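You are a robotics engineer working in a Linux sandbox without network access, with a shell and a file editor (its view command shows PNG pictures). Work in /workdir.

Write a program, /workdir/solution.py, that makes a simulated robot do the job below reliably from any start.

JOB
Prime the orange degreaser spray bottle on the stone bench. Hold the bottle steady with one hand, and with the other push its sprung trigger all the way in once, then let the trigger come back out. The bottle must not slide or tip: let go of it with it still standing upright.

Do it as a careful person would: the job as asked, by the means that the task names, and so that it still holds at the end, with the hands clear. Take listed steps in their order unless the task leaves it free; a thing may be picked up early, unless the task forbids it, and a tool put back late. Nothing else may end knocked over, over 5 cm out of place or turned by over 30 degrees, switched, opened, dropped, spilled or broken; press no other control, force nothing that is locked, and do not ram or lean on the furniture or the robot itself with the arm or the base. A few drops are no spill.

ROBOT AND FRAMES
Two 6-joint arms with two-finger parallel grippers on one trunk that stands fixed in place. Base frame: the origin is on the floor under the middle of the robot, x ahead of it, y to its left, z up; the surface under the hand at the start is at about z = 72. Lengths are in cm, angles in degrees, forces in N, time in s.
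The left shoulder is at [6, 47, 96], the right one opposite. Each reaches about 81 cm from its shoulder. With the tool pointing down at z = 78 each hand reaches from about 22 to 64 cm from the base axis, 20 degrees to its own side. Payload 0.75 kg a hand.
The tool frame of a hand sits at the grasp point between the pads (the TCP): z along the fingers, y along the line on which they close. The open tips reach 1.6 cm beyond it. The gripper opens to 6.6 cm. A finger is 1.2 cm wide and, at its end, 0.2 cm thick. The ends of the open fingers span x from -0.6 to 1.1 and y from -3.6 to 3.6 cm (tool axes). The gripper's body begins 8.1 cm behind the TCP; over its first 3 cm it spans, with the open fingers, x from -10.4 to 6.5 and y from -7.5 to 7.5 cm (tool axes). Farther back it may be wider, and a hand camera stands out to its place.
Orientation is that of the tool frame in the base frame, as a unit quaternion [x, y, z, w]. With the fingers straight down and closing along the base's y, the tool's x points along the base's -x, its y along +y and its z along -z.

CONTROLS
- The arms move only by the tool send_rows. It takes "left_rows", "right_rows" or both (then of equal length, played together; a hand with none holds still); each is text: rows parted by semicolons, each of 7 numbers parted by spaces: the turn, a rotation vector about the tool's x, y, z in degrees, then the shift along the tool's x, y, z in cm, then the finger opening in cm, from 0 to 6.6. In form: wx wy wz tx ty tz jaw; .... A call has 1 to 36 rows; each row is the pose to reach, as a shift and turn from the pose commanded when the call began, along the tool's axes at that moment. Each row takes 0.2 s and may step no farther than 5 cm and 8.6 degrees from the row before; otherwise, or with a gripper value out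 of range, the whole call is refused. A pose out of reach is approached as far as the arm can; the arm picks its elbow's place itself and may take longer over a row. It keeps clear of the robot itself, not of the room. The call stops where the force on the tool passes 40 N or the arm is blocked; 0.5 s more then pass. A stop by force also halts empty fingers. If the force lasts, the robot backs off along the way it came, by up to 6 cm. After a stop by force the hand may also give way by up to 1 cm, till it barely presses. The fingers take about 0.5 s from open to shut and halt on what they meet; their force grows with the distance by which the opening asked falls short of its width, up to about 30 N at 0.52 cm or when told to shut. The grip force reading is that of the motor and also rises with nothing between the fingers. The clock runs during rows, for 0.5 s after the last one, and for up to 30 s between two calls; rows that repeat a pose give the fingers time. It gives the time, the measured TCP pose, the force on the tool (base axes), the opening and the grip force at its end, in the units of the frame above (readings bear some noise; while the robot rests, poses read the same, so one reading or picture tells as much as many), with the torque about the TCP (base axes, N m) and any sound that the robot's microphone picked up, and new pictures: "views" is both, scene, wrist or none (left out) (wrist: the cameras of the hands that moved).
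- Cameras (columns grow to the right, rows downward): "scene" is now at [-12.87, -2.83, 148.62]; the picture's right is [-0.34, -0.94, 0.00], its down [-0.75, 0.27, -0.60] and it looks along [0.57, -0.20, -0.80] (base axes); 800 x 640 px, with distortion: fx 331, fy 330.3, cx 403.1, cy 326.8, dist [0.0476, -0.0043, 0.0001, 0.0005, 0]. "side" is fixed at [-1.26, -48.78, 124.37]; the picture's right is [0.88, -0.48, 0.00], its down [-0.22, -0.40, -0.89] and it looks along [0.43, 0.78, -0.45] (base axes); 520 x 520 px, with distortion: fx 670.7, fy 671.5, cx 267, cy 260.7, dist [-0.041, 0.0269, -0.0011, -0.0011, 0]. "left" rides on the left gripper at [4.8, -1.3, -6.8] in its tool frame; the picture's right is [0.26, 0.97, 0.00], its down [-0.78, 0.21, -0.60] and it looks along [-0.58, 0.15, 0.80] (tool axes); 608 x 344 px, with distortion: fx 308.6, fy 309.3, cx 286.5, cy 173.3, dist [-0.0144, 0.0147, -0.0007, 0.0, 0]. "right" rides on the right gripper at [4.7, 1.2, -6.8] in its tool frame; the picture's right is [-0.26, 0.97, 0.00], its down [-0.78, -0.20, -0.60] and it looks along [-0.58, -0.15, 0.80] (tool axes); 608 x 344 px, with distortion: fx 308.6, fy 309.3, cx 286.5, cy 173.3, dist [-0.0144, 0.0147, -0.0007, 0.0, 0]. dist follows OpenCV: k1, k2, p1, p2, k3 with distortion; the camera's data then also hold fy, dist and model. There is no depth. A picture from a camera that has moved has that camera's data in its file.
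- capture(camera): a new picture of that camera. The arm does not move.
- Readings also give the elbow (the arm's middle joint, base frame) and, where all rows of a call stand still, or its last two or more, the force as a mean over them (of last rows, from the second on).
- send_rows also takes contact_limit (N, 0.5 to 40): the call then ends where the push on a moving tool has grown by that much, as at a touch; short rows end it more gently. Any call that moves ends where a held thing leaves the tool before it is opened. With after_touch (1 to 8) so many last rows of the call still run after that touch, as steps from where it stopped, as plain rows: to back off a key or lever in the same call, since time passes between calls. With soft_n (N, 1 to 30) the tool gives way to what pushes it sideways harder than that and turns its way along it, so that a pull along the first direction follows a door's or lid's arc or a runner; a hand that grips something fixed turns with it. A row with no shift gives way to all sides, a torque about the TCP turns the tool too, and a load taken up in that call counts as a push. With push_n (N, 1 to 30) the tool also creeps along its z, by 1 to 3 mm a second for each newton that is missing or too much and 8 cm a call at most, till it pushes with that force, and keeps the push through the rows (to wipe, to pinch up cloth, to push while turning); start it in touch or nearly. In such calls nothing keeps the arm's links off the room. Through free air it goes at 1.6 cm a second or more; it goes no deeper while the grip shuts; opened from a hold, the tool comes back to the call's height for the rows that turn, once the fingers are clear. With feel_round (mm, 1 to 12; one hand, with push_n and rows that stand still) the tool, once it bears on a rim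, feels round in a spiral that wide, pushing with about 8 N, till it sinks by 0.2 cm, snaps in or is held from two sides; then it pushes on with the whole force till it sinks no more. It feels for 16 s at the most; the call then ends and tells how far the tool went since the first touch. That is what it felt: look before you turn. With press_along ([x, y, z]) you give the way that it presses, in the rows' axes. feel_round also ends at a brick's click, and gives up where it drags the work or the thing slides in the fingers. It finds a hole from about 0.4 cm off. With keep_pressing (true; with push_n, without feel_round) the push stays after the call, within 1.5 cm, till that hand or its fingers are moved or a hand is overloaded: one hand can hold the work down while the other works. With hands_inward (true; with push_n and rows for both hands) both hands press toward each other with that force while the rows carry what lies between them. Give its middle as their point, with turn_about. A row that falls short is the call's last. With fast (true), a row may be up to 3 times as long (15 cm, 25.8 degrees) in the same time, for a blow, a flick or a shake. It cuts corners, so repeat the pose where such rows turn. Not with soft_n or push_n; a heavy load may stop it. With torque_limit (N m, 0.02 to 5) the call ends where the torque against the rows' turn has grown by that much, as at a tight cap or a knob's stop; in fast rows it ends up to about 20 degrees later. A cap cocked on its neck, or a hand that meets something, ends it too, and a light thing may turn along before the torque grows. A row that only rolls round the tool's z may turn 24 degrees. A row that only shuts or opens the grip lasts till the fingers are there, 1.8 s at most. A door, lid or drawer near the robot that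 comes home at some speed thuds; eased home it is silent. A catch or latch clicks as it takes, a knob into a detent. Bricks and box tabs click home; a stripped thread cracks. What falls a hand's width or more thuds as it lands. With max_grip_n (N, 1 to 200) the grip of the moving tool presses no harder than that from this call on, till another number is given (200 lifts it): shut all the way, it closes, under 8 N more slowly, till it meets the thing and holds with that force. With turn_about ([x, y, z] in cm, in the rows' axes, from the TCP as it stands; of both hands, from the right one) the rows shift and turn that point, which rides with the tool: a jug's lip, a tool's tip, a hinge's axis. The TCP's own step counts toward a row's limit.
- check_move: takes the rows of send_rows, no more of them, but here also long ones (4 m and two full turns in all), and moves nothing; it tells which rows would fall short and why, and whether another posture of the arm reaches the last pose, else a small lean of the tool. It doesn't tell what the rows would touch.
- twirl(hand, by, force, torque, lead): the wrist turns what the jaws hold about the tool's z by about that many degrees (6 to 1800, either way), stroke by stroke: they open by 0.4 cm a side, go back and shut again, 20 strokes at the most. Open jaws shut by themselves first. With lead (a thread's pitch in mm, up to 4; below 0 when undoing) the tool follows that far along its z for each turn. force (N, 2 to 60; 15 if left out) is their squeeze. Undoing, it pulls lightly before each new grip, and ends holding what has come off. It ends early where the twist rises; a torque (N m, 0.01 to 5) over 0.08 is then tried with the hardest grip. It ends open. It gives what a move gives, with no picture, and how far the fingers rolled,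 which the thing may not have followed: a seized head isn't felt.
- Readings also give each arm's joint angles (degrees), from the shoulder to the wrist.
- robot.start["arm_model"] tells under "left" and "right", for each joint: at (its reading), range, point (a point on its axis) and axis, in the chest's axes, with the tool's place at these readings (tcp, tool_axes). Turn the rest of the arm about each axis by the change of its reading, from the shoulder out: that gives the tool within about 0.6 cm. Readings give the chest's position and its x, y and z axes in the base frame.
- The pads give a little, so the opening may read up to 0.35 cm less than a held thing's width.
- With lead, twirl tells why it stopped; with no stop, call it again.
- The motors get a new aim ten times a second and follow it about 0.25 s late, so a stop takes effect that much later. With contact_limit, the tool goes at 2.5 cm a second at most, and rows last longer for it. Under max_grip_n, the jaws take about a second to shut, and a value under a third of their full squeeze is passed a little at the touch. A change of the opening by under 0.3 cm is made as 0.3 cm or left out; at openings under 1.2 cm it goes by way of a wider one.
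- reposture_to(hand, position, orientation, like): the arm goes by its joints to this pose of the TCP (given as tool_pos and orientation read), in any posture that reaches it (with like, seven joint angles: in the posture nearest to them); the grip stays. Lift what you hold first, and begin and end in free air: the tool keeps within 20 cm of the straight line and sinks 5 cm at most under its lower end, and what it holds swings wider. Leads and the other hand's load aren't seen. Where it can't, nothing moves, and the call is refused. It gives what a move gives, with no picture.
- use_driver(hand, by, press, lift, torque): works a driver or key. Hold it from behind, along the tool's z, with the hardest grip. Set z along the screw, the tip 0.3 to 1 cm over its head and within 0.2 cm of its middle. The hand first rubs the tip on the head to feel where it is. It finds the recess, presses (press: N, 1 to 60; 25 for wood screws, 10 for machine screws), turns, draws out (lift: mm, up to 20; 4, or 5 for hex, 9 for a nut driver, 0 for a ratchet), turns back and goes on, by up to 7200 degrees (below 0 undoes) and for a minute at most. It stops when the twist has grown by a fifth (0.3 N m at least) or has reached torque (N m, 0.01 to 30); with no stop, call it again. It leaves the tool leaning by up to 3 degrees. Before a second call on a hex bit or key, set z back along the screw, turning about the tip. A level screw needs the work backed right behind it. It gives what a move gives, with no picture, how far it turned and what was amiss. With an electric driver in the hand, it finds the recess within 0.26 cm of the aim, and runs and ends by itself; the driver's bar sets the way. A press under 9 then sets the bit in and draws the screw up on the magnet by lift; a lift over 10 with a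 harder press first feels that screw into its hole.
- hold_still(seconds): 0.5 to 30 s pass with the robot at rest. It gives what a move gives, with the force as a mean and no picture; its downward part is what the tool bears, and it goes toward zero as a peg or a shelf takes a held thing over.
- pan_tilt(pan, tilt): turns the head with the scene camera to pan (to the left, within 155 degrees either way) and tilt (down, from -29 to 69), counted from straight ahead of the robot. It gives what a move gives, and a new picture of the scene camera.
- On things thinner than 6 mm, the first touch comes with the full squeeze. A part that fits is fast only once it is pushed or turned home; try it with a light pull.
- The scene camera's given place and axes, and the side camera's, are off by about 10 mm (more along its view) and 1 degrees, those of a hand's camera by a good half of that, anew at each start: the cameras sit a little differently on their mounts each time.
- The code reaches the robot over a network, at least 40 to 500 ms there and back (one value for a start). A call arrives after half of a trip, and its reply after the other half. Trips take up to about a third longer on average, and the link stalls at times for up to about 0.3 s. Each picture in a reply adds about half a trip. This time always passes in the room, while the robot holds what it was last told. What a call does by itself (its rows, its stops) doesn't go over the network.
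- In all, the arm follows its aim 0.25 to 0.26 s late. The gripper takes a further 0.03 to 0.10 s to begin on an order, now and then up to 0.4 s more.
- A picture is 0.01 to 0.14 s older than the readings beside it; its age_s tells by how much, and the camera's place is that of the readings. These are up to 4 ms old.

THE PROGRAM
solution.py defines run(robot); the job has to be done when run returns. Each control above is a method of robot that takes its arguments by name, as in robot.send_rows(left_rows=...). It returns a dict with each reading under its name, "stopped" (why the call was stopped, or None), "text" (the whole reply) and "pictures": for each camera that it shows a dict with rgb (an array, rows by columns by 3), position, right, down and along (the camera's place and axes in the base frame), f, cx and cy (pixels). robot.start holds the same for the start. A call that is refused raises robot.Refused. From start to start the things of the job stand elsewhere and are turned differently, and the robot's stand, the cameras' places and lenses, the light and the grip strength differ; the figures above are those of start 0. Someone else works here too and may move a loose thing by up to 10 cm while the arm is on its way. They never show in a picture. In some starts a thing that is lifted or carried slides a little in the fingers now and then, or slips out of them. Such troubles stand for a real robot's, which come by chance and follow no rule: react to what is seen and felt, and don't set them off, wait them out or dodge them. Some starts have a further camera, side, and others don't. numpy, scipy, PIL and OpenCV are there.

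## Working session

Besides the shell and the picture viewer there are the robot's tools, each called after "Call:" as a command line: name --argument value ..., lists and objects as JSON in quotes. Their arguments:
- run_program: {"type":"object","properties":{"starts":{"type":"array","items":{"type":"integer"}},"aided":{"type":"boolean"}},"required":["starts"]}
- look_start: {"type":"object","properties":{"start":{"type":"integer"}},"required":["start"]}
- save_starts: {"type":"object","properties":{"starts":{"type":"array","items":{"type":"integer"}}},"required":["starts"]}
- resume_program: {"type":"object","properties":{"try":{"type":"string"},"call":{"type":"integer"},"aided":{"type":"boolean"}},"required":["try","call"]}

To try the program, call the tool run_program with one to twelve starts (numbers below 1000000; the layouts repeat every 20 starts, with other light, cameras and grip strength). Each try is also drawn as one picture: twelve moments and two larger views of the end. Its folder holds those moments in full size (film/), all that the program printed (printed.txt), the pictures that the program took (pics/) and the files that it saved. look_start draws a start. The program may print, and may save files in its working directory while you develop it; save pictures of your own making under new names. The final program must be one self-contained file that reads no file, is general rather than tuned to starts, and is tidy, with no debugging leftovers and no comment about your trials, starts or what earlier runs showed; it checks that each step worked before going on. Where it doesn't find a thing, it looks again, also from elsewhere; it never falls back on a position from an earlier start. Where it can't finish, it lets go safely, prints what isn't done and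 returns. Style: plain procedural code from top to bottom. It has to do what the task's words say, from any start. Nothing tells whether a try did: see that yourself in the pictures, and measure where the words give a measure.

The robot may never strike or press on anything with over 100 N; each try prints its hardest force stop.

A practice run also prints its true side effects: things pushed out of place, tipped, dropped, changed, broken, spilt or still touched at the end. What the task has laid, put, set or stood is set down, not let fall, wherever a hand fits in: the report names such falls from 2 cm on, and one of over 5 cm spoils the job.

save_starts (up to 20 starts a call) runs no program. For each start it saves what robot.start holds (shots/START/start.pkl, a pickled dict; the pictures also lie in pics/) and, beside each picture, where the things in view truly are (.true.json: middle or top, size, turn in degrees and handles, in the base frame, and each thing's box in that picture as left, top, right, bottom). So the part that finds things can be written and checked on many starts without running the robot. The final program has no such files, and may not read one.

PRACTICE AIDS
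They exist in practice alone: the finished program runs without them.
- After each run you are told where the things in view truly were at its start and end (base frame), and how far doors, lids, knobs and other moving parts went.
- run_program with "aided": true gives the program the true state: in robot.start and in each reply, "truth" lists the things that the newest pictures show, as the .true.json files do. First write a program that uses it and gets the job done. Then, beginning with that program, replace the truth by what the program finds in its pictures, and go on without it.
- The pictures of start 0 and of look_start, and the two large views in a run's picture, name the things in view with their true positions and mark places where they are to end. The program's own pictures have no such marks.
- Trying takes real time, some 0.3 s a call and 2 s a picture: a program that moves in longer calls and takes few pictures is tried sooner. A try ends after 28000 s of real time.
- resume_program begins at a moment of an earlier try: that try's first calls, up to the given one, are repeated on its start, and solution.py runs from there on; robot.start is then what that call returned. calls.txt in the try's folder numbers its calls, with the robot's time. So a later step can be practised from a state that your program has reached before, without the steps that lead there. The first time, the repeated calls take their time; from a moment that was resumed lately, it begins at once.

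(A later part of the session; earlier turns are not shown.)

Call:
run_program --starts '[4,5,7,9,11,12,13,14,15,17,18,19]' --aided true

```text
start 4: the program ran to its end; ended at 132 s after 85 calls; force stops 0; side effects: none; picture: runs/010_start4/film.png
truly, at the start (base frame, cm): degreaser spray middle [29.1, -3.8, 83.2], turned -134.0 degrees; degreaser spray trigger middle [31.2, -1.6, 90.0], turned to -0.0 degrees (shut 0.0, open 20.0); cover bolt middle [50.0, 20.4, 72.4], turned -26.0 degrees; flat screwdriver middle [59.8, 1.0, 73.1], turned -24.0 degrees; pliers middle [56.7, -11.8, 72.8], turned 160.0 degrees; bent holding rod middle [58.9, 15.6, 72.3], turned -152.0 degrees; small ring spanner middle [59.8, -8.3, 72.4], turned 157.0 degrees; cover bolt middle [52.0, 27.4, 72.4], turned 51.0 degrees; flywheel nut middle [57.5, 23.5, 72.5], turned -70.0 degrees; long ring spanner middle [62.7, -6.8, 72.4], turned 156.0 degrees; puller bolt middle [70.5, 12.5, 77.9], turned to 0.0 degrees (shut 0.0, open 1440.0); puller spindle middle [70.5, 12.5, 75.6], slid to 0.0 (shut 0.0, open 0.6); short t-spanner middle [68.2, 6.4, 73.0], turned -117.0 degrees; flywheel puller middle [70.5, 12.5, 74.0], turned -90.0 degrees; long t-spanner middle [67.5, 4.1, 72.7], turned -115.0 degrees
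truly, at the end (base frame, cm): degreaser spray middle [29.0, -3.9, 83.2], turned -134.0 degrees; degreaser spray trigger middle [31.1, -1.7, 90.0], turned to -0.0 degrees (shut 0.0, open 20.0); cover bolt middle [50.6, 53.9, 72.4], turned -9.0 degrees; cover bolt middle [52.0, 27.4, 72.4], turned 51.0 degrees
truly, parts that move: degreaser spray trigger turns from 0 (shut) to 20 (open) degrees: -0 at the start, -0 to 20 on the way, -0 at the end; puller bolt turns from 0 (shut) to 1440 (open) degrees: 0 at the start, 0 to 0 on the way, 0 at the end; puller spindle slides from 0 (shut) to 6 (open) mm: 0 at the start, 0 to 0 on the way, 0 at the end
Primed. The bottle stands upright, 0.1 cm from where it stood.

start 5: the program ran to its end; ended at 154 s after 83 calls; force stops 0; side effects: none; picture: runs/010_start5/film.png
truly, at the start (base frame, cm): degreaser spray middle [44.9, 5.4, 83.2], turned -162.0 degrees; degreaser spray trigger middle [47.8, 6.4, 90.0], turned to -0.0 degrees (shut 0.0, open 20.0); cover bolt middle [55.0, 20.4, 72.4], turned -26.0 degrees; pliers middle [61.7, -11.8, 72.8], turned 160.0 degrees; cover bolt middle [57.0, 27.4, 72.4], turned 51.0 degrees; small ring spanner middle [64.8, -8.3, 72.4], turned 157.0 degrees; flat screwdriver middle [64.8, 1.0, 73.1], turned -24.0 degrees; flywheel nut middle [62.5, 23.5, 72.5], turned -70.0 degrees; long ring spanner middle [67.7, -6.8, 72.4], turned 156.0 degrees; bent holding rod middle [63.9, 15.6, 72.3], turned -152.0 degrees; cover bolt middle [55.6, 53.9, 72.4], turned -9.0 degrees; magneto cover middle [71.0, 39.3, 74.6], turned -104.0 degrees; long t-spanner middle [72.5, 4.1, 72.7], turned -115.0 degrees; short t-spanner middle [73.2, 6.4, 73.0], turned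 -117.0 degrees; cover bolt middle [60.0, 56.8, 72.4], turned -49.0 degrees; puller bolt middle [75.5, 12.5, 77.9], turned to 0.0 degrees (shut 0.0, open 1440.0)
truly, at the end (base frame, cm): degreaser spray middle [44.9, 5.3, 83.2], turned -163.0 degrees; degreaser spray trigger middle [47.8, 6.2, 90.0], turned to -0.0 degrees (shut 0.0, open 20.0)
truly, parts that move: degreaser spray trigger turns from 0 (shut) to 20 (open) degrees: -0 at the start, -0 to 20 on the way, -0 at the end; puller bolt turns from 0 (shut) to 1440 (open) degrees: 0 at the start, 0 to 0 on the way, 0 at the end
Primed. The bottle stands upright, 0.2 cm from where it stood.

start 7: the program ran to its end; ended at 129 s after 88 calls; force stops 0; side effects: none; picture: runs/010_start7/film.png
truly, at the start (base frame, cm): degreaser spray middle [44.0, 0.2, 83.2], turned 142.0 degrees; degreaser spray trigger middle [46.4, -1.7, 90.0], turned to -0.0 degrees (shut 0.0, open 20.0); cover bolt middle [55.0, 25.4, 72.4], turned -26.0 degrees; pliers middle [61.7, -6.8, 72.8], turned 160.0 degrees; small ring spanner middle [64.8, -3.3, 72.4], turned 157.0 degrees; cover bolt middle [57.0, 32.4, 72.4], turned 51.0 degrees; flat screwdriver middle [64.8, 6.0, 73.1], turned -24.0 degrees
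truly, at the end (base frame, cm): degreaser spray middle [43.9, 0.2, 83.2], turned 142.0 degrees; degreaser spray trigger middle [46.3, -1.7, 90.0], turned to -0.0 degrees (shut 0.0, open 20.0)
truly, parts that move: degreaser spray trigger turns from 0 (shut) to 20 (open) degrees: -0 at the start, -0 to 20 on the way, -0 at the end; puller bolt turns from 0 (shut) to 1440 (open) degrees: 0 at the start, 0 to 0 on the way, 0 at the end; puller spindle slides from 0 (shut) to 6 (open) mm: 0 at the start, 0 to 0 on the way, 0 at the end
Primed. The bottle stands upright, 0.3 cm from where it stood.

start 9: the program ran to its end; ended at 149 s after 88 calls; force stops 0; side effects: none; picture: runs/010_start9/film.png
truly, at the start (base frame, cm): degreaser spray middle [42.7, 11.6, 83.2], turned 122.0 degrees; degreaser spray trigger middle [44.4, 9.0, 90.0], turned to -0.0 degrees (shut 0.0, open 20.0); cover bolt middle [50.0, 30.4, 72.4], turned -26.0 degrees; cover bolt middle [52.0, 37.4, 72.4], turned 51.0 degrees; flywheel nut middle [57.5, 33.5, 72.5], turned -70.0 degrees; bent holding rod middle [58.9, 25.6, 72.3], turned -152.0 degrees; pliers middle [56.7, -1.8, 72.8], turned 160.0 degrees; flat screwdriver middle [59.8, 11.0, 73.1], turned -24.0 degrees; puller bolt middle [70.5, 22.5, 77.9], turned to 0.0 degrees (shut 0.0, open 1440.0); small ring spanner middle [59.9, 1.8, 72.4], turned 157.0 degrees; magneto cover middle [66.0, 49.3, 74.6], turned -104.0 degrees; puller spindle middle [70.5, 22.5, 75.6], slid to 0.0 (shut 0.0, open 0.6); flywheel puller middle [70.5, 22.5, 74.0], turned -90.0 degrees; long ring spanner middle [62.7, 3.2, 72.4], turned 156.0 degrees; short t-spanner middle [68.2, 16.4, 73.0], turned -117.0 degrees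; cover bolt middle [50.6, 63.9, 72.4], turned -9.0 degrees
truly, at the end (base frame, cm): degreaser spray middle [42.7, 11.7, 83.2], turned 122.0 degrees; degreaser spray trigger middle [44.3, 9.1, 90.0], turned to -0.0 degrees (shut 0.0, open 20.0); cover bolt middle [50.0, 30.4, 72.4], turned -26.0 degrees; cover bolt middle [52.0, 37.4, 72.4], turned 51.0 degrees
truly, parts that move: degreaser spray trigger turns from 0 (shut) to 20 (open) degrees: -0 at the start, -0 to 20 on the way, -0 at the end; puller bolt turns from 0 (shut) to 1440 (open) degrees: 0 at the start, 0 to 0 on the way, 0 at the end; puller spindle slides from 0 (shut) to 6 (open) mm: 0 at the start, 0 to 0 on the way, 0 at the end
Primed. The bottle stands upright, 0.2 cm from where it stood.

start 11: the program ran to its end; ended at 146 s after 92 calls; force stops 0; side effects: none; picture: runs/010_start11/film.png
truly, at the start (base frame, cm): degreaser spray middle [35.0, 16.6, 83.2], turned -8.0 degrees; degreaser spray trigger middle [31.9, 17.0, 90.0], turned to -0.0 degrees (shut 0.0, open 20.0); cover bolt middle [52.1, 37.4, 72.4], turned 51.0 degrees; cover bolt middle [50.0, 30.4, 72.4], turned -26.0 degrees; pliers middle [56.7, -1.8, 72.8], turned 160.0 degrees; cover bolt middle [50.6, 63.9, 72.4], turned -9.0 degrees; flywheel nut middle [57.5, 33.5, 72.5], turned -70.0 degrees; small ring spanner middle [59.9, 1.7, 72.4], turned 157.0 degrees; flat screwdriver middle [59.8, 11.0, 73.1], turned -24.0 degrees; magneto cover middle [66.0, 49.3, 74.6], turned -104.0 degrees; long ring spanner middle [62.7, 3.2, 72.4], turned 156.0 degrees; cover bolt middle [55.0, 66.8, 72.4], turned -49.0 degrees; bent holding rod middle [58.9, 25.6, 72.3], turned -152.0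 degrees
truly, at the end (base frame, cm): degreaser spray middle [34.9, 16.7, 83.2], turned -6.0 degrees; degreaser spray trigger middle [31.9, 17.1, 90.0], turned to -0.0 degrees (shut 0.0, open 20.0); cover bolt middle [50.0, 30.4, 72.4], turned -26.0 degrees; cover bolt middle [52.1, 37.4, 72.4], turned 51.0 degrees
truly, parts that move: degreaser spray trigger turns from 0 (shut) to 20 (open) degrees: -0 at the start, -0 to 20 on the way, -0 at the end; puller bolt turns from 0 (shut) to 1440 (open) degrees: 0 at the start, 0 to 0 on the way, 0 at the end; puller spindle slides from 0 (shut) to 6 (open) mm: 0 at the start, 0 to 0 on the way, 0 at the end
Primed. The bottle stands upright, 0.2 cm from where it stood.

start 12: the program ran to its end; ended at 132 s after 83 calls; force stops 0; side effects: none; picture: runs/010_start12/film.png
truly, at the start (base frame, cm): degreaser spray middle [35.2, 5.7, 83.2], turned -42.0 degrees; degreaser spray trigger middle [32.9, 7.7, 90.0], turned to -0.0 degrees (shut 0.0, open 20.0); cover bolt middle [50.0, 25.4, 72.4], turned -26.0 degrees; cover bolt middle [52.0, 32.4, 72.4], turned 51.0 degrees; flywheel nut middle [57.5, 28.5, 72.5], turned -70.0 degrees; bent holding rod middle [58.9, 20.6, 72.3], turned -152.0 degrees; flat screwdriver middle [59.8, 6.0, 73.1], turned -24.0 degrees; pliers middle [56.7, -6.8, 72.8], turned 160.0 degrees; puller bolt middle [70.5, 17.5, 77.9], turned to 0.0 degrees (shut 0.0, open 1440.0); small ring spanner middle [59.8, -3.3, 72.4], turned 157.0 degrees; puller spindle middle [70.5, 17.5, 75.6], slid to 0.0 (shut 0.0, open 0.6); flywheel puller middle [70.5, 17.5, 74.0], turned -90.0 degrees; magneto cover middle [66.0, 44.3, 74.6], turned -104.0 degrees;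 long ring spanner middle [62.7, -1.8, 72.4], turned 156.0 degrees; short t-spanner middle [68.2, 11.4, 73.0], turned -117.0 degrees; long t-spanner middle [67.5, 9.1, 72.7], turned -115.0 degrees
truly, at the end (base frame, cm): degreaser spray middle [35.0, 5.7, 83.2], turned -42.0 degrees; degreaser spray trigger middle [32.7, 7.7, 90.0], turned to -0.0 degrees (shut 0.0, open 20.0); cover bolt middle [52.0, 32.4, 72.4], turned 51.0 degrees; cover bolt middle [50.0, 25.4, 72.4], turned -26.0 degrees
truly, parts that move: degreaser spray trigger turns from 0 (shut) to 20 (open) degrees: -0 at the start, -0 to 20 on the way, -0 at the end; puller bolt turns from 0 (shut) to 1440 (open) degrees: 0 at the start, 0 to 0 on the way, 0 at the end; puller spindle slides from 0 (shut) to 6 (open) mm: 0 at the start, 0 to 0 on the way, 0 at the end
Primed. The bottle stands upright, 0.1 cm from where it stood.

start 13: the program ran to its end; ended at 148 s after 87 calls; force stops 0; side effects: none; picture: runs/010_start13/film.png
truly, at the start (base frame, cm): degreaser spray middle [39.9, -3.9, 83.2], turned -167.0 degrees; degreaser spray trigger middle [42.9, -3.2, 90.0], turned to -0.0 degrees (shut 0.0, open 20.0); cover bolt middle [50.0, 25.4, 72.4], turned -26.0 degrees; cover bolt middle [52.0, 32.4, 72.4], turned 51.0 degrees; pliers middle [56.7, -6.8, 72.8], turned 160.0 degrees; flat screwdriver middle [59.8, 6.0, 73.1], turned -24.0 degrees; bent holding rod middle [58.9, 20.6, 72.3], turned -152.0 degrees; flywheel nut middle [57.5, 28.5, 72.5], turned -70.0 degrees; small ring spanner middle [59.8, -3.3, 72.4], turned 157.0 degrees; puller bolt middle [70.5, 17.5, 77.9], turned to 0.0 degrees (shut 0.0, open 1440.0); long ring spanner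 middle [62.7, -1.8, 72.4], turned 156.0 degrees; puller spindle middle [70.5, 17.5, 75.6], slid to 0.0 (shut 0.0, open 0.6); flywheel puller middle [70.5, 17.5, 74.0], turned -90.0 degrees; short t-spanner middle [68.2, 11.4, 73.0], turned -117.0 degrees; long t-spanner middle [67.5, 9.1, 72.7], turned -115.0 degrees
truly, at the end (base frame, cm): degreaser spray middle [39.9, -4.1, 83.2], turned -168.0 degrees; degreaser spray trigger middle [42.9, -3.5, 90.0], turned to -0.0 degrees (shut 0.0, open 20.0); cover bolt middle [52.0, 32.4, 72.4], turned 51.0 degrees; cover bolt middle [50.0, 25.4, 72.4], turned -26.0 degrees
truly, parts that move: degreaser spray trigger turns from 0 (shut) to 20 (open) degrees: -0 at the start, -0 to 20 on the way, -0 at the end; puller bolt turns from 0 (shut) to 1440 (open) degrees: 0 at the start, 0 to 0 on the way, 0 at the end; puller spindle slides from 0 (shut) to 6 (open) mm: 0 at the start, 0 to 0 on the way, 0 at the end
Primed. The bottle stands upright, 0.2 cm from where it stood.

start 14: the program ran to its end; ended at 145 s after 89 calls; force stops 0; side effects: none; picture: runs/010_start14/film.png
truly, at the start (base frame, cm): degreaser spray middle [35.6, -7.6, 83.2], turned -22.0 degrees; degreaser spray trigger middle [32.8, -6.4, 90.0], turned to -0.0 degrees (shut 0.0, open 20.0); cover bolt middle [50.0, 25.4, 72.4], turned -26.0 degrees; flat screwdriver middle [59.8, 6.0, 73.1], turned -24.0 degrees; pliers middle [56.7, -6.8, 72.8], turned 160.0 degrees; small ring spanner middle [59.8, -3.3, 72.4], turned 157.0 degrees; bent holding rod middle [58.9, 20.6, 72.3], turned -152.0 degrees; long ring spanner middle [62.7, -1.8, 72.4], turned 156.0 degrees; cover bolt middle [52.0, 32.4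, 72.4], turned 51.0 degrees; flywheel nut middle [57.5, 28.5, 72.5], turned -70.0 degrees
truly, at the end (base frame, cm): degreaser spray middle [35.6, -7.6, 83.2], turned -22.0 degrees; degreaser spray trigger middle [32.8, -6.4, 90.0], turned to -0.0 degrees (shut 0.0, open 20.0); cover bolt middle [52.0, 32.4, 72.4], turned 51.0 degrees; cover bolt middle [50.0, 25.4, 72.4], turned -26.0 degrees
truly, parts that move: degreaser spray trigger turns from 0 (shut) to 20 (open) degrees: -0 at the start, -0 to 20 on the way, -0 at the end; puller bolt turns from 0 (shut) to 1440 (open) degrees: 0 at the start, 0 to 0 on the way, 0 at the end; puller spindle slides from 0 (shut) to 6 (open) mm: 0 at the start, 0 to 0 on the way, 0 at the end
Primed. The bottle stands upright, 0.2 cm from where it stood.

start 15: the program ran to its end; ended at 153 s after 89 calls; force stops 0; side effects: none; picture: runs/010_start15/film.png
truly, at the start (base frame, cm): degreaser spray middle [36.9, -9.5, 83.2], turned 107.0 degrees; degreaser spray trigger middle [37.8, -12.4, 90.0], turned to -0.0 degrees (shut 0.0, open 20.0); flat screwdriver middle [59.8, 6.0, 73.1], turned -24.0 degrees; pliers middle [56.7, -6.8, 72.8], turned 160.0 degrees; small ring spanner middle [59.9, -3.2, 72.4], turned 157.0 degrees; cover bolt middle [50.0, 25.4, 72.4], turned -26.0 degrees; long ring spanner middle [62.7, -1.8, 72.4], turned 156.0 degrees; bent holding rod middle [58.9, 20.6, 72.3], turned -152.0 degrees; flywheel nut middle [57.5, 28.5, 72.5], turned -70.0 degrees; cover bolt middle [52.0, 32.4, 72.4], turned 51.0 degrees; puller bolt middle [70.5, 17.5, 77.9], turned to 0.0 degrees (shut 0.0, open 1440.0); short t-spanner middle [68.2, 11.4, 73.0], turned -117.0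 degrees; long t-spanner middle [67.5, 9.2, 72.7], turned -115.0 degrees; puller spindle middle [70.5, 17.5, 75.6], slid to 0.0 (shut 0.0, open 0.6); flywheel puller middle [70.5, 17.5, 74.0], turned -90.0 degrees
truly, at the end (base frame, cm): degreaser spray middle [36.6, -9.4, 83.2], turned 106.0 degrees; degreaser spray trigger middle [37.5, -12.3, 90.0], turned to -0.0 degrees (shut 0.0, open 20.0); cover bolt middle [52.0, 32.4, 72.4], turned 51.0 degrees; cover bolt middle [50.0, 25.4, 72.4], turned -26.0 degrees
truly, parts that move: degreaser spray trigger turns from 0 (shut) to 20 (open) degrees: -0 at the start, -0 to 20 on the way, -0 at the end; puller bolt turns from 0 (shut) to 1440 (open) degrees: 0 at the start, 0 to 0 on the way, 0 at the end; puller spindle slides from 0 (shut) to 6 (open) mm: 0 at the start, 0 to 0 on the way, 0 at the end
Primed. The bottle stands upright, 0.2 cm from where it stood.

start 17: the program ran to its end; ended at 144 s after 84 calls; force stops 0; side effects: none; picture: runs/010_start17/film.png
truly, at the start (base frame, cm): degreaser spray middle [40.9, 6.3, 83.2], turned 15.0 degrees; degreaser spray trigger middle [37.9, 5.5, 90.0], turned to -0.0 degrees (shut 0.0, open 20.0); cover bolt middle [55.0, 30.4, 72.4], turned -26.0 degrees; cover bolt middle [57.0, 37.4, 72.4], turned 51.0 degrees; flywheel nut middle [62.5, 33.5, 72.5], turned -70.0 degrees; bent holding rod middle [63.9, 25.6, 72.3], turned -152.0 degrees; magneto cover middle [71.0, 49.3, 74.6], turned -104.0 degrees; puller bolt middle [75.5, 22.5, 77.9], turned to 0.0 degrees (shut 0.0, open 1440.0); flat screwdriver middle [64.8, 11.0, 73.1], turned -24.0 degrees; puller spindle middle [75.5, 22.5, 75.6], slid to 0.0 (shut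 0.0, open 0.6); flywheel puller middle [75.5, 22.5, 74.0], turned -90.0 degrees; cover bolt middle [55.6, 63.9, 72.4], turned -9.0 degrees; cover bolt middle [79.4, 37.1, 72.4], turned 91.0 degrees; short t-spanner middle [73.2, 16.4, 73.0], turned -117.0 degrees; cover bolt middle [60.0, 66.8, 72.4], turned -49.0 degrees; long t-spanner middle [72.5, 14.2, 72.7], turned -115.0 degrees
truly, at the end (base frame, cm): degreaser spray middle [41.0, 6.3, 83.2], turned 15.0 degrees; degreaser spray trigger middle [38.0, 5.5, 90.0], turned to -0.0 degrees (shut 0.0, open 20.0)
truly, parts that move: degreaser spray trigger turns from 0 (shut) to 20 (open) degrees: -0 at the start, -0 to 20 on the way, -0 at the end; puller bolt turns from 0 (shut) to 1440 (open) degrees: 0 at the start, 0 to 0 on the way, 0 at the end; puller spindle slides from 0 (shut) to 6 (open) mm: 0 at the start, 0 to 0 on the way, 0 at the end
Primed. The bottle stands upright, 0.1 cm from where it stood.

start 18: the program ran to its end; ended at 136 s after 79 calls; force stops 0; side effects: none; picture: runs/010_start18/film.png
truly, at the start (base frame, cm): degreaser spray middle [34.5, -3.0, 83.2], turned 43.0 degrees; degreaser spray trigger middle [32.3, -5.1, 90.0], turned to -0.0 degrees (shut 0.0, open 20.0); cover bolt middle [50.0, 20.4, 72.4], turned -26.0 degrees; pliers middle [56.7, -11.8, 72.8], turned 160.0 degrees; cover bolt middle [52.0, 27.4, 72.4], turned 51.0 degrees; small ring spanner middle [59.8, -8.3, 72.4], turned 157.0 degrees; flywheel nut middle [57.5, 23.5, 72.5], turned -70.0 degrees; long ring spanner middle [62.7, -6.8, 72.4], turned 156.0 degrees; bent holding rod middle [58.9, 15.6, 72.3], turned -152.0 degrees; flat screwdriver middle [59.8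, 1.0, 73.1], turned -24.0 degrees
truly, at the end (base frame, cm): degreaser spray middle [34.5, -2.9, 83.2], turned 44.0 degrees; degreaser spray trigger middle [32.3, -5.1, 90.0], turned to -0.0 degrees (shut 0.0, open 20.0); cover bolt middle [50.6, 53.9, 72.4], turned -9.0 degrees; cover bolt middle [52.0, 27.4, 72.4], turned 51.0 degrees
truly, parts that move: degreaser spray trigger turns from 0 (shut) to 20 (open) degrees: -0 at the start, -0 to 20 on the way, -0 at the end; puller bolt turns from 0 (shut) to 1440 (open) degrees: 0 at the start, 0 to 0 on the way, 0 at the end; puller spindle slides from 0 (shut) to 6 (open) mm: 0 at the start, 0 to 0 on the way, 0 at the end
Primed. The bottle stands upright, 0.1 cm from where it stood.

start 19: the program ran to its end; ended at 153 s after 88 calls; force stops 0; side effects: none; picture: runs/010_start19/film.png
truly, at the start (base frame, cm): degreaser spray middle [41.2, 10.8, 83.2], turned 118.0 degrees; degreaser spray trigger middle [42.6, 8.1, 90.0], turned to -0.0 degrees (shut 0.0, open 20.0); cover bolt middle [52.0, 32.4, 72.4], turned 51.0 degrees; cover bolt middle [50.0, 25.4, 72.4], turned -26.0 degrees; flywheel nut middle [57.5, 28.5, 72.5], turned -70.0 degrees; magneto cover middle [66.0, 44.3, 74.6], turned -104.0 degrees; cover bolt middle [50.6, 58.9, 72.4], turned -9.0 degrees; pliers middle [56.7, -6.8, 72.8], turned 160.0 degrees; bent holding rod middle [58.9, 20.6, 72.3], turned -152.0 degrees; small ring spanner middle [59.8, -3.3, 72.4], turned 157.0 degrees; flat screwdriver middle [59.8, 6.0, 73.1], turned -24.0 degrees; cover bolt middle [55.0, 61.8, 72.4], turned -49.0 degrees; long ring spanner middle [62.7, -1.8, 72.4], turned 156.0 degrees; puller bolt middle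 [70.5, 17.5, 77.9], turned to 0.0 degrees (shut 0.0, open 1440.0); cover bolt middle [74.4, 32.1, 72.4], turned 91.0 degrees; puller spindle middle [70.5, 17.5, 75.6], slid to 0.0 (shut 0.0, open 0.6)
truly, at the end (base frame, cm): degreaser spray middle [41.2, 11.0, 83.2], turned 119.0 degrees; degreaser spray trigger middle [42.6, 8.3, 90.0], turned to -0.0 degrees (shut 0.0, open 20.0); cover bolt middle [52.0, 32.4, 72.4], turned 51.0 degrees; cover bolt middle [50.0, 25.4, 72.4], turned -26.0 degrees
truly, parts that move: degreaser spray trigger turns from 0 (shut) to 20 (open) degrees: -0 at the start, -0 to 20 on the way, -0 at the end; puller bolt turns from 0 (shut) to 1440 (open) degrees: 0 at the start, 0 to 0 on the way, 0 at the end; puller spindle slides from 0 (shut) to 6 (open) mm: 0 at the start, 0 to 0 on the way, 0 at the end
Primed. The bottle stands upright, 0.2 cm from where it stood.
```

```bash
cd /workdir/dev && python sum.py 010
```

```text
010_start4 move 0.2/0.1 tilt 0 yaw 1 w2.38 F come 15,15 push 24,16 back 18 q 0.78 0.77 jump 2.3 0.7 slant 40 y 0.17..0.32 z 16.36..16.58 n 15 tq 0.85 ang 20.2/20.0 20.2/20.0 f 12
010_start5 move 0.2/0.1 tilt 1 yaw 1 w2.38 F come 20,17 push 20,33 back 22 q 0.77 0.78 jump 2.4 0.6 slant 30 y 0.26..0.37 z 15.93..16.44 n 14 tq 0.78 ang 20.7/20.0 20.8/20.0 f 7
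010_start7 move 0.1/0.1 tilt 0 yaw 1 w2.37 F come 21,17 push 20,23 back 21 q 0.80 0.77 jump 3.3 0.7 slant 29 y 0.18..0.26 z 16.06..16.52 n 14 tq 0.64 ang 21.0/20.0 21.2/20.0 f 9
010_start9 move 0.1/0.1 tilt 0 yaw 1 w2.38 F come 14,17 push 20,21 back 21 q 0.74 0.80 jump 2.6 0.4 slant 40 y 0.16..0.28 z 15.92..16.08 n 15 tq 0.74 ang 19.8/19.5 20.4/20.0 f 10
010_start11 move 0.1/0.1 tilt 0 yaw 2 w2.38 F come 15,19 push 28,25 back 21 q 0.79 0.75 jump 1.0 0.5 slant 20 y 0.30..0.41 z 16.38..16.66 n 14 tq 0.60 ang 19.7/19.4 20.3/20.0 f 10
010_start12 move 0.2/0.2 tilt 1 yaw 0 w2.77 F come 16,14 push 22,28 back 18 q 0.77 0.71 jump 3.3 0.7 slant 40 y 0.23..0.36 z 15.97..16.18 n 15 tq 0.54 ang 20.5/20.0 20.4/20.0 f 11
010_start13 move 0.3/0.2 tilt 1 yaw 1 w2.38 F come 16,18 push 16,37 back 21 q 0.72 0.78 jump 2.1 0.7 slant 30 y 0.10..0.19 z 15.78..16.08 n 13 tq 0.87 ang 20.2/19.2 21.0/20.0 f 6
010_start14 move 0.1/0.0 tilt 0 yaw 0 w2.77 F come 13,16 push 20,31 back 19 q 0.75 0.67 jump 3.6 0.5 slant 29 y 0.14..0.33 z 16.11..16.36 n 14 tq 0.69 ang 20.2/19.8 20.4/20.0 f 8
010_start15 move 0.4/0.3 tilt 1 yaw 2 w2.36 F come 18,12 push 24,16 back 21 q 0.74 0.77 jump 4.4 1.2 slant 50 y 0.13..0.33 z 16.14..16.26 n 16 tq 0.85 ang 20.3/20.0 20.4/20.0 f 13
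010_start17 move 0.1/0.1 tilt 0 yaw 0 w2.79 F come 21,14 push 27,24 back 21 q 0.72 0.73 jump 3.9 0.4 slant 39 y 0.19..0.27 z 16.06..16.31 n 14 tq 0.66 ang 19.7/18.7 21.0/20.0 f 10
010_start18 move 0.1/0.1 tilt 0 yaw 1 w2.75 F come 15,12 push 19,27 back 18 q 0.72 0.70 jump 1.5 0.4 slant 42 y 0.32..0.39 z 16.13..16.33 n 13 tq 0.75 ang 20.4/20.0 20.4/20.0 f 8
010_start19 move 0.2/0.2 tilt 1 yaw 1 w2.37 F come 14,16 push 19,21 back 18 q 0.75 0.83 jump 2.5 0.3 slant 49 y 0.19..0.30 z 16.35..16.41 n 16 tq 0.91 ang 19.9/19.6 20.3/20.0 f 12
```

```bash
cd /workdir && ls && wc -l src/*.py && cat src/p0_head.py src/p1_model.py
```

```text
dev
pics
runs
shots
solution.py
src
start0
tmp
   75 src/p0_head.py
   66 src/p1_model.py
  250 src/p2_vision.py
  144 src/p3_arms.py
  111 src/p4_plan.py
  208 src/p5_task.py
  854 total
"""Prime a trigger spray bottle: one hand holds its head, a finger of the other pushes the trigger.

Poses are 4x4 matrices in cm. The bottle's frame stands on the bench under the neck, with x toward
the nozzle and z up. The arms are not where their motors say, so each hand keeps its own estimate
of that frame, which its camera renews after every step.
"""
import contextlib
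import itertools

import cv2
import numpy as np
from numpy.linalg import inv, norm
from scipy.spatial import ConvexHull
from scipy.spatial.transform import Rotation

HANDS = ("left", "right")
BENCH_Z = 72.0
OPEN = 6.6
PRESS_DOWN = 6.0  # N with which the holding hand keeps the bottle on the bench


class Trouble(Exception):
    """A step did not work."""


# ---------------------------------------------------------------- geometry

def frame(rotation, position):
    pose = np.eye(4)
    pose[:3, :3], pose[:3, 3] = rotation, position
    return pose


def shift(x, y, z):
    return frame(np.eye(3), [x, y, z])


def spin(vector):
    return cv2.Rodrigues(np.asarray(vector, float))[0]


def spin_vector(rotation):
    return Rotation.from_matrix(rotation).as_rotvec()


def nearest_rotation(matrix):
    u, _, vt = np.linalg.svd(matrix)
    return u @ vt


def carry(pose, points):
    return np.asarray(points, float) @ pose[:3, :3].T + pose[:3, 3]


def nudge(pose, step, centre):
    """The pose shifted by step[:3] and turned by step[3:6] about a centre, all in its own axes."""
    rotation = spin(step[3:6])
    return pose @ frame(rotation, centre - rotation @ centre + step[:3])


def difference(start, end, centre):
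    """The step with which nudge leads from start to end."""
    change = inv(start) @ end
    return np.r_[carry(change, centre) - centre, spin_vector(change[:3, :3])]


def between(start, end, share):
    return nudge(start, share * difference(start, end, np.zeros(3)), np.zeros(3))


def gap(a, b):
    """Distance in cm and angle in degrees between two poses."""
    return norm(a[:3, 3] - b[:3, 3]), np.degrees(norm(spin_vector(a[:3, :3].T @ b[:3, :3])))


# ---------------------------------------------------------------- the bottle's shape

ORANGE, WHITE = 0, 1
# Rings of body, neck and collar: height, half length, half width, squareness.
BODY = [(0, 3.55, 2.05, 2.6), (0.35, 3.92, 2.42, 2.6), (1, 4.02, 2.5, 2.6), (7, 4.03, 2.5, 2.6),
        (8.2, 3.92, 2.42, 2.55), (9.3, 3.55, 2.25, 2.5), (10.5, 2.95, 2.0, 2.4), (12, 2.18, 1.74, 2.3),
        (13.3, 1.55, 1.46, 2.1), (14.3, 1.3, 1.3, 2), (16.4, 1.3, 1.3, 2)]
COLLAR = [(16.3, 1.6, 1.6, 2), (18.09, 1.63, 1.63, 2), (18.27, 0.9, 0.9, 2)]
STEM = [(18.2, 1.06, 1.06, 2), (19.7, 1.06, 1.06, 2)]
# Side outlines (x, z) of the flat parts.
HEAD = np.array([(-1.58, 19.12), (1.22, 19.34), (4.21, 20.26), (4.39, 20.54), (4.38, 22.21), (4.09, 22.5),
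                 (-2.1, 22.17), (-2.78, 21.83), (-3.17, 21.32), (-3.93, 18.7), (-3.8, 18.31), (-3.25, 18.06)])
NOZZLE = np.array([(4.2, 20.66), (5.71, 20.66), (5.71, 22.16), (4.2, 22.16)])
TRIGGER = np.array([(2.96, 20.3), (3.91, 20.3), (4.62, 17.53), (3.91, 17.76), (3.83, 15.69), (4.29, 15.64)])
HEAD_HALF, HEAD_BEVEL, NOZZLE_HALF, TRIGGER_HALF = 1.19, 0.3, 0.78, 0.61
PIVOT = np.array([3.45, 0, 20.3])
TRIGGER_TRAVEL = 20.0
CENTRE = np.array([1.0, 0, 19.0])


def rings(table):
    t = np.arange(32) * np.pi / 16
    c, s = np.cos(t), np.sin(t)
    return np.vstack([np.column_stack([a * np.sign(c) * abs(c) ** (2 / p), b * np.sign(s) * abs(s) ** (2 / p),
                                       np.full(32, z)]) for z, a, b, p in table])


def slab(outline, half):
    return np.vstack([np.insert(outline, 1, y, axis=1) for y in (half, -half)])


def inset(outline, depth):
    edge = np.roll(outline, -1, 0) - outline
    normal = np.column_stack([-edge[:, 1], edge[:, 0]]) / norm(edge, axis=1)[:, None]
    corner = normal + np.roll(normal, 1, 0)
    return outline + depth * corner / norm(corner, axis=1)[:, None]


def solid(points, colour):
    """A convex part: its corners, its colour and its bounding planes."""
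    return points, colour, np.unique(ConvexHull(points).equations.round(4), axis=0)


def rigid_parts():
    parts = [solid(rings(table), ORANGE) for table in (BODY[:8], BODY[7:9], BODY[8:10], BODY[9:], COLLAR, STEM)]
    for corners in (list(range(9)), [0, 6, 7, 8, 9, 10, 11]):
        layers = [slab(inset(HEAD, HEAD_BEVEL * (1 - np.cos(a)))[corners], HEAD_HALF - HEAD_BEVEL * (1 - np.sin(a)))
                  for a in np.radians([10, 45, 80])]
        parts.append(solid(np.vstack(layers), WHITE))
    parts.append(solid(np.vstack([slab(NOZZLE, NOZZLE_HALF - 0.08), slab(inset(NOZZLE, 0.11), NOZZLE_HALF)]), ORANGE))
    return parts


RIGID = rigid_parts()


def trigger_pose(angle):
    return nudge(np.eye(4), np.radians([0, 0, 0, 0, angle, 0]), PIVOT)


def bottle_parts(angle=0.0):
    """The bottle with its trigger, the last two parts, pushed in by an angle."""
    return RIGID + [solid(carry(trigger_pose(angle), slab(piece, TRIGGER_HALF)), ORANGE)
                    for piece in (TRIGGER[:4], TRIGGER[2:])]
```

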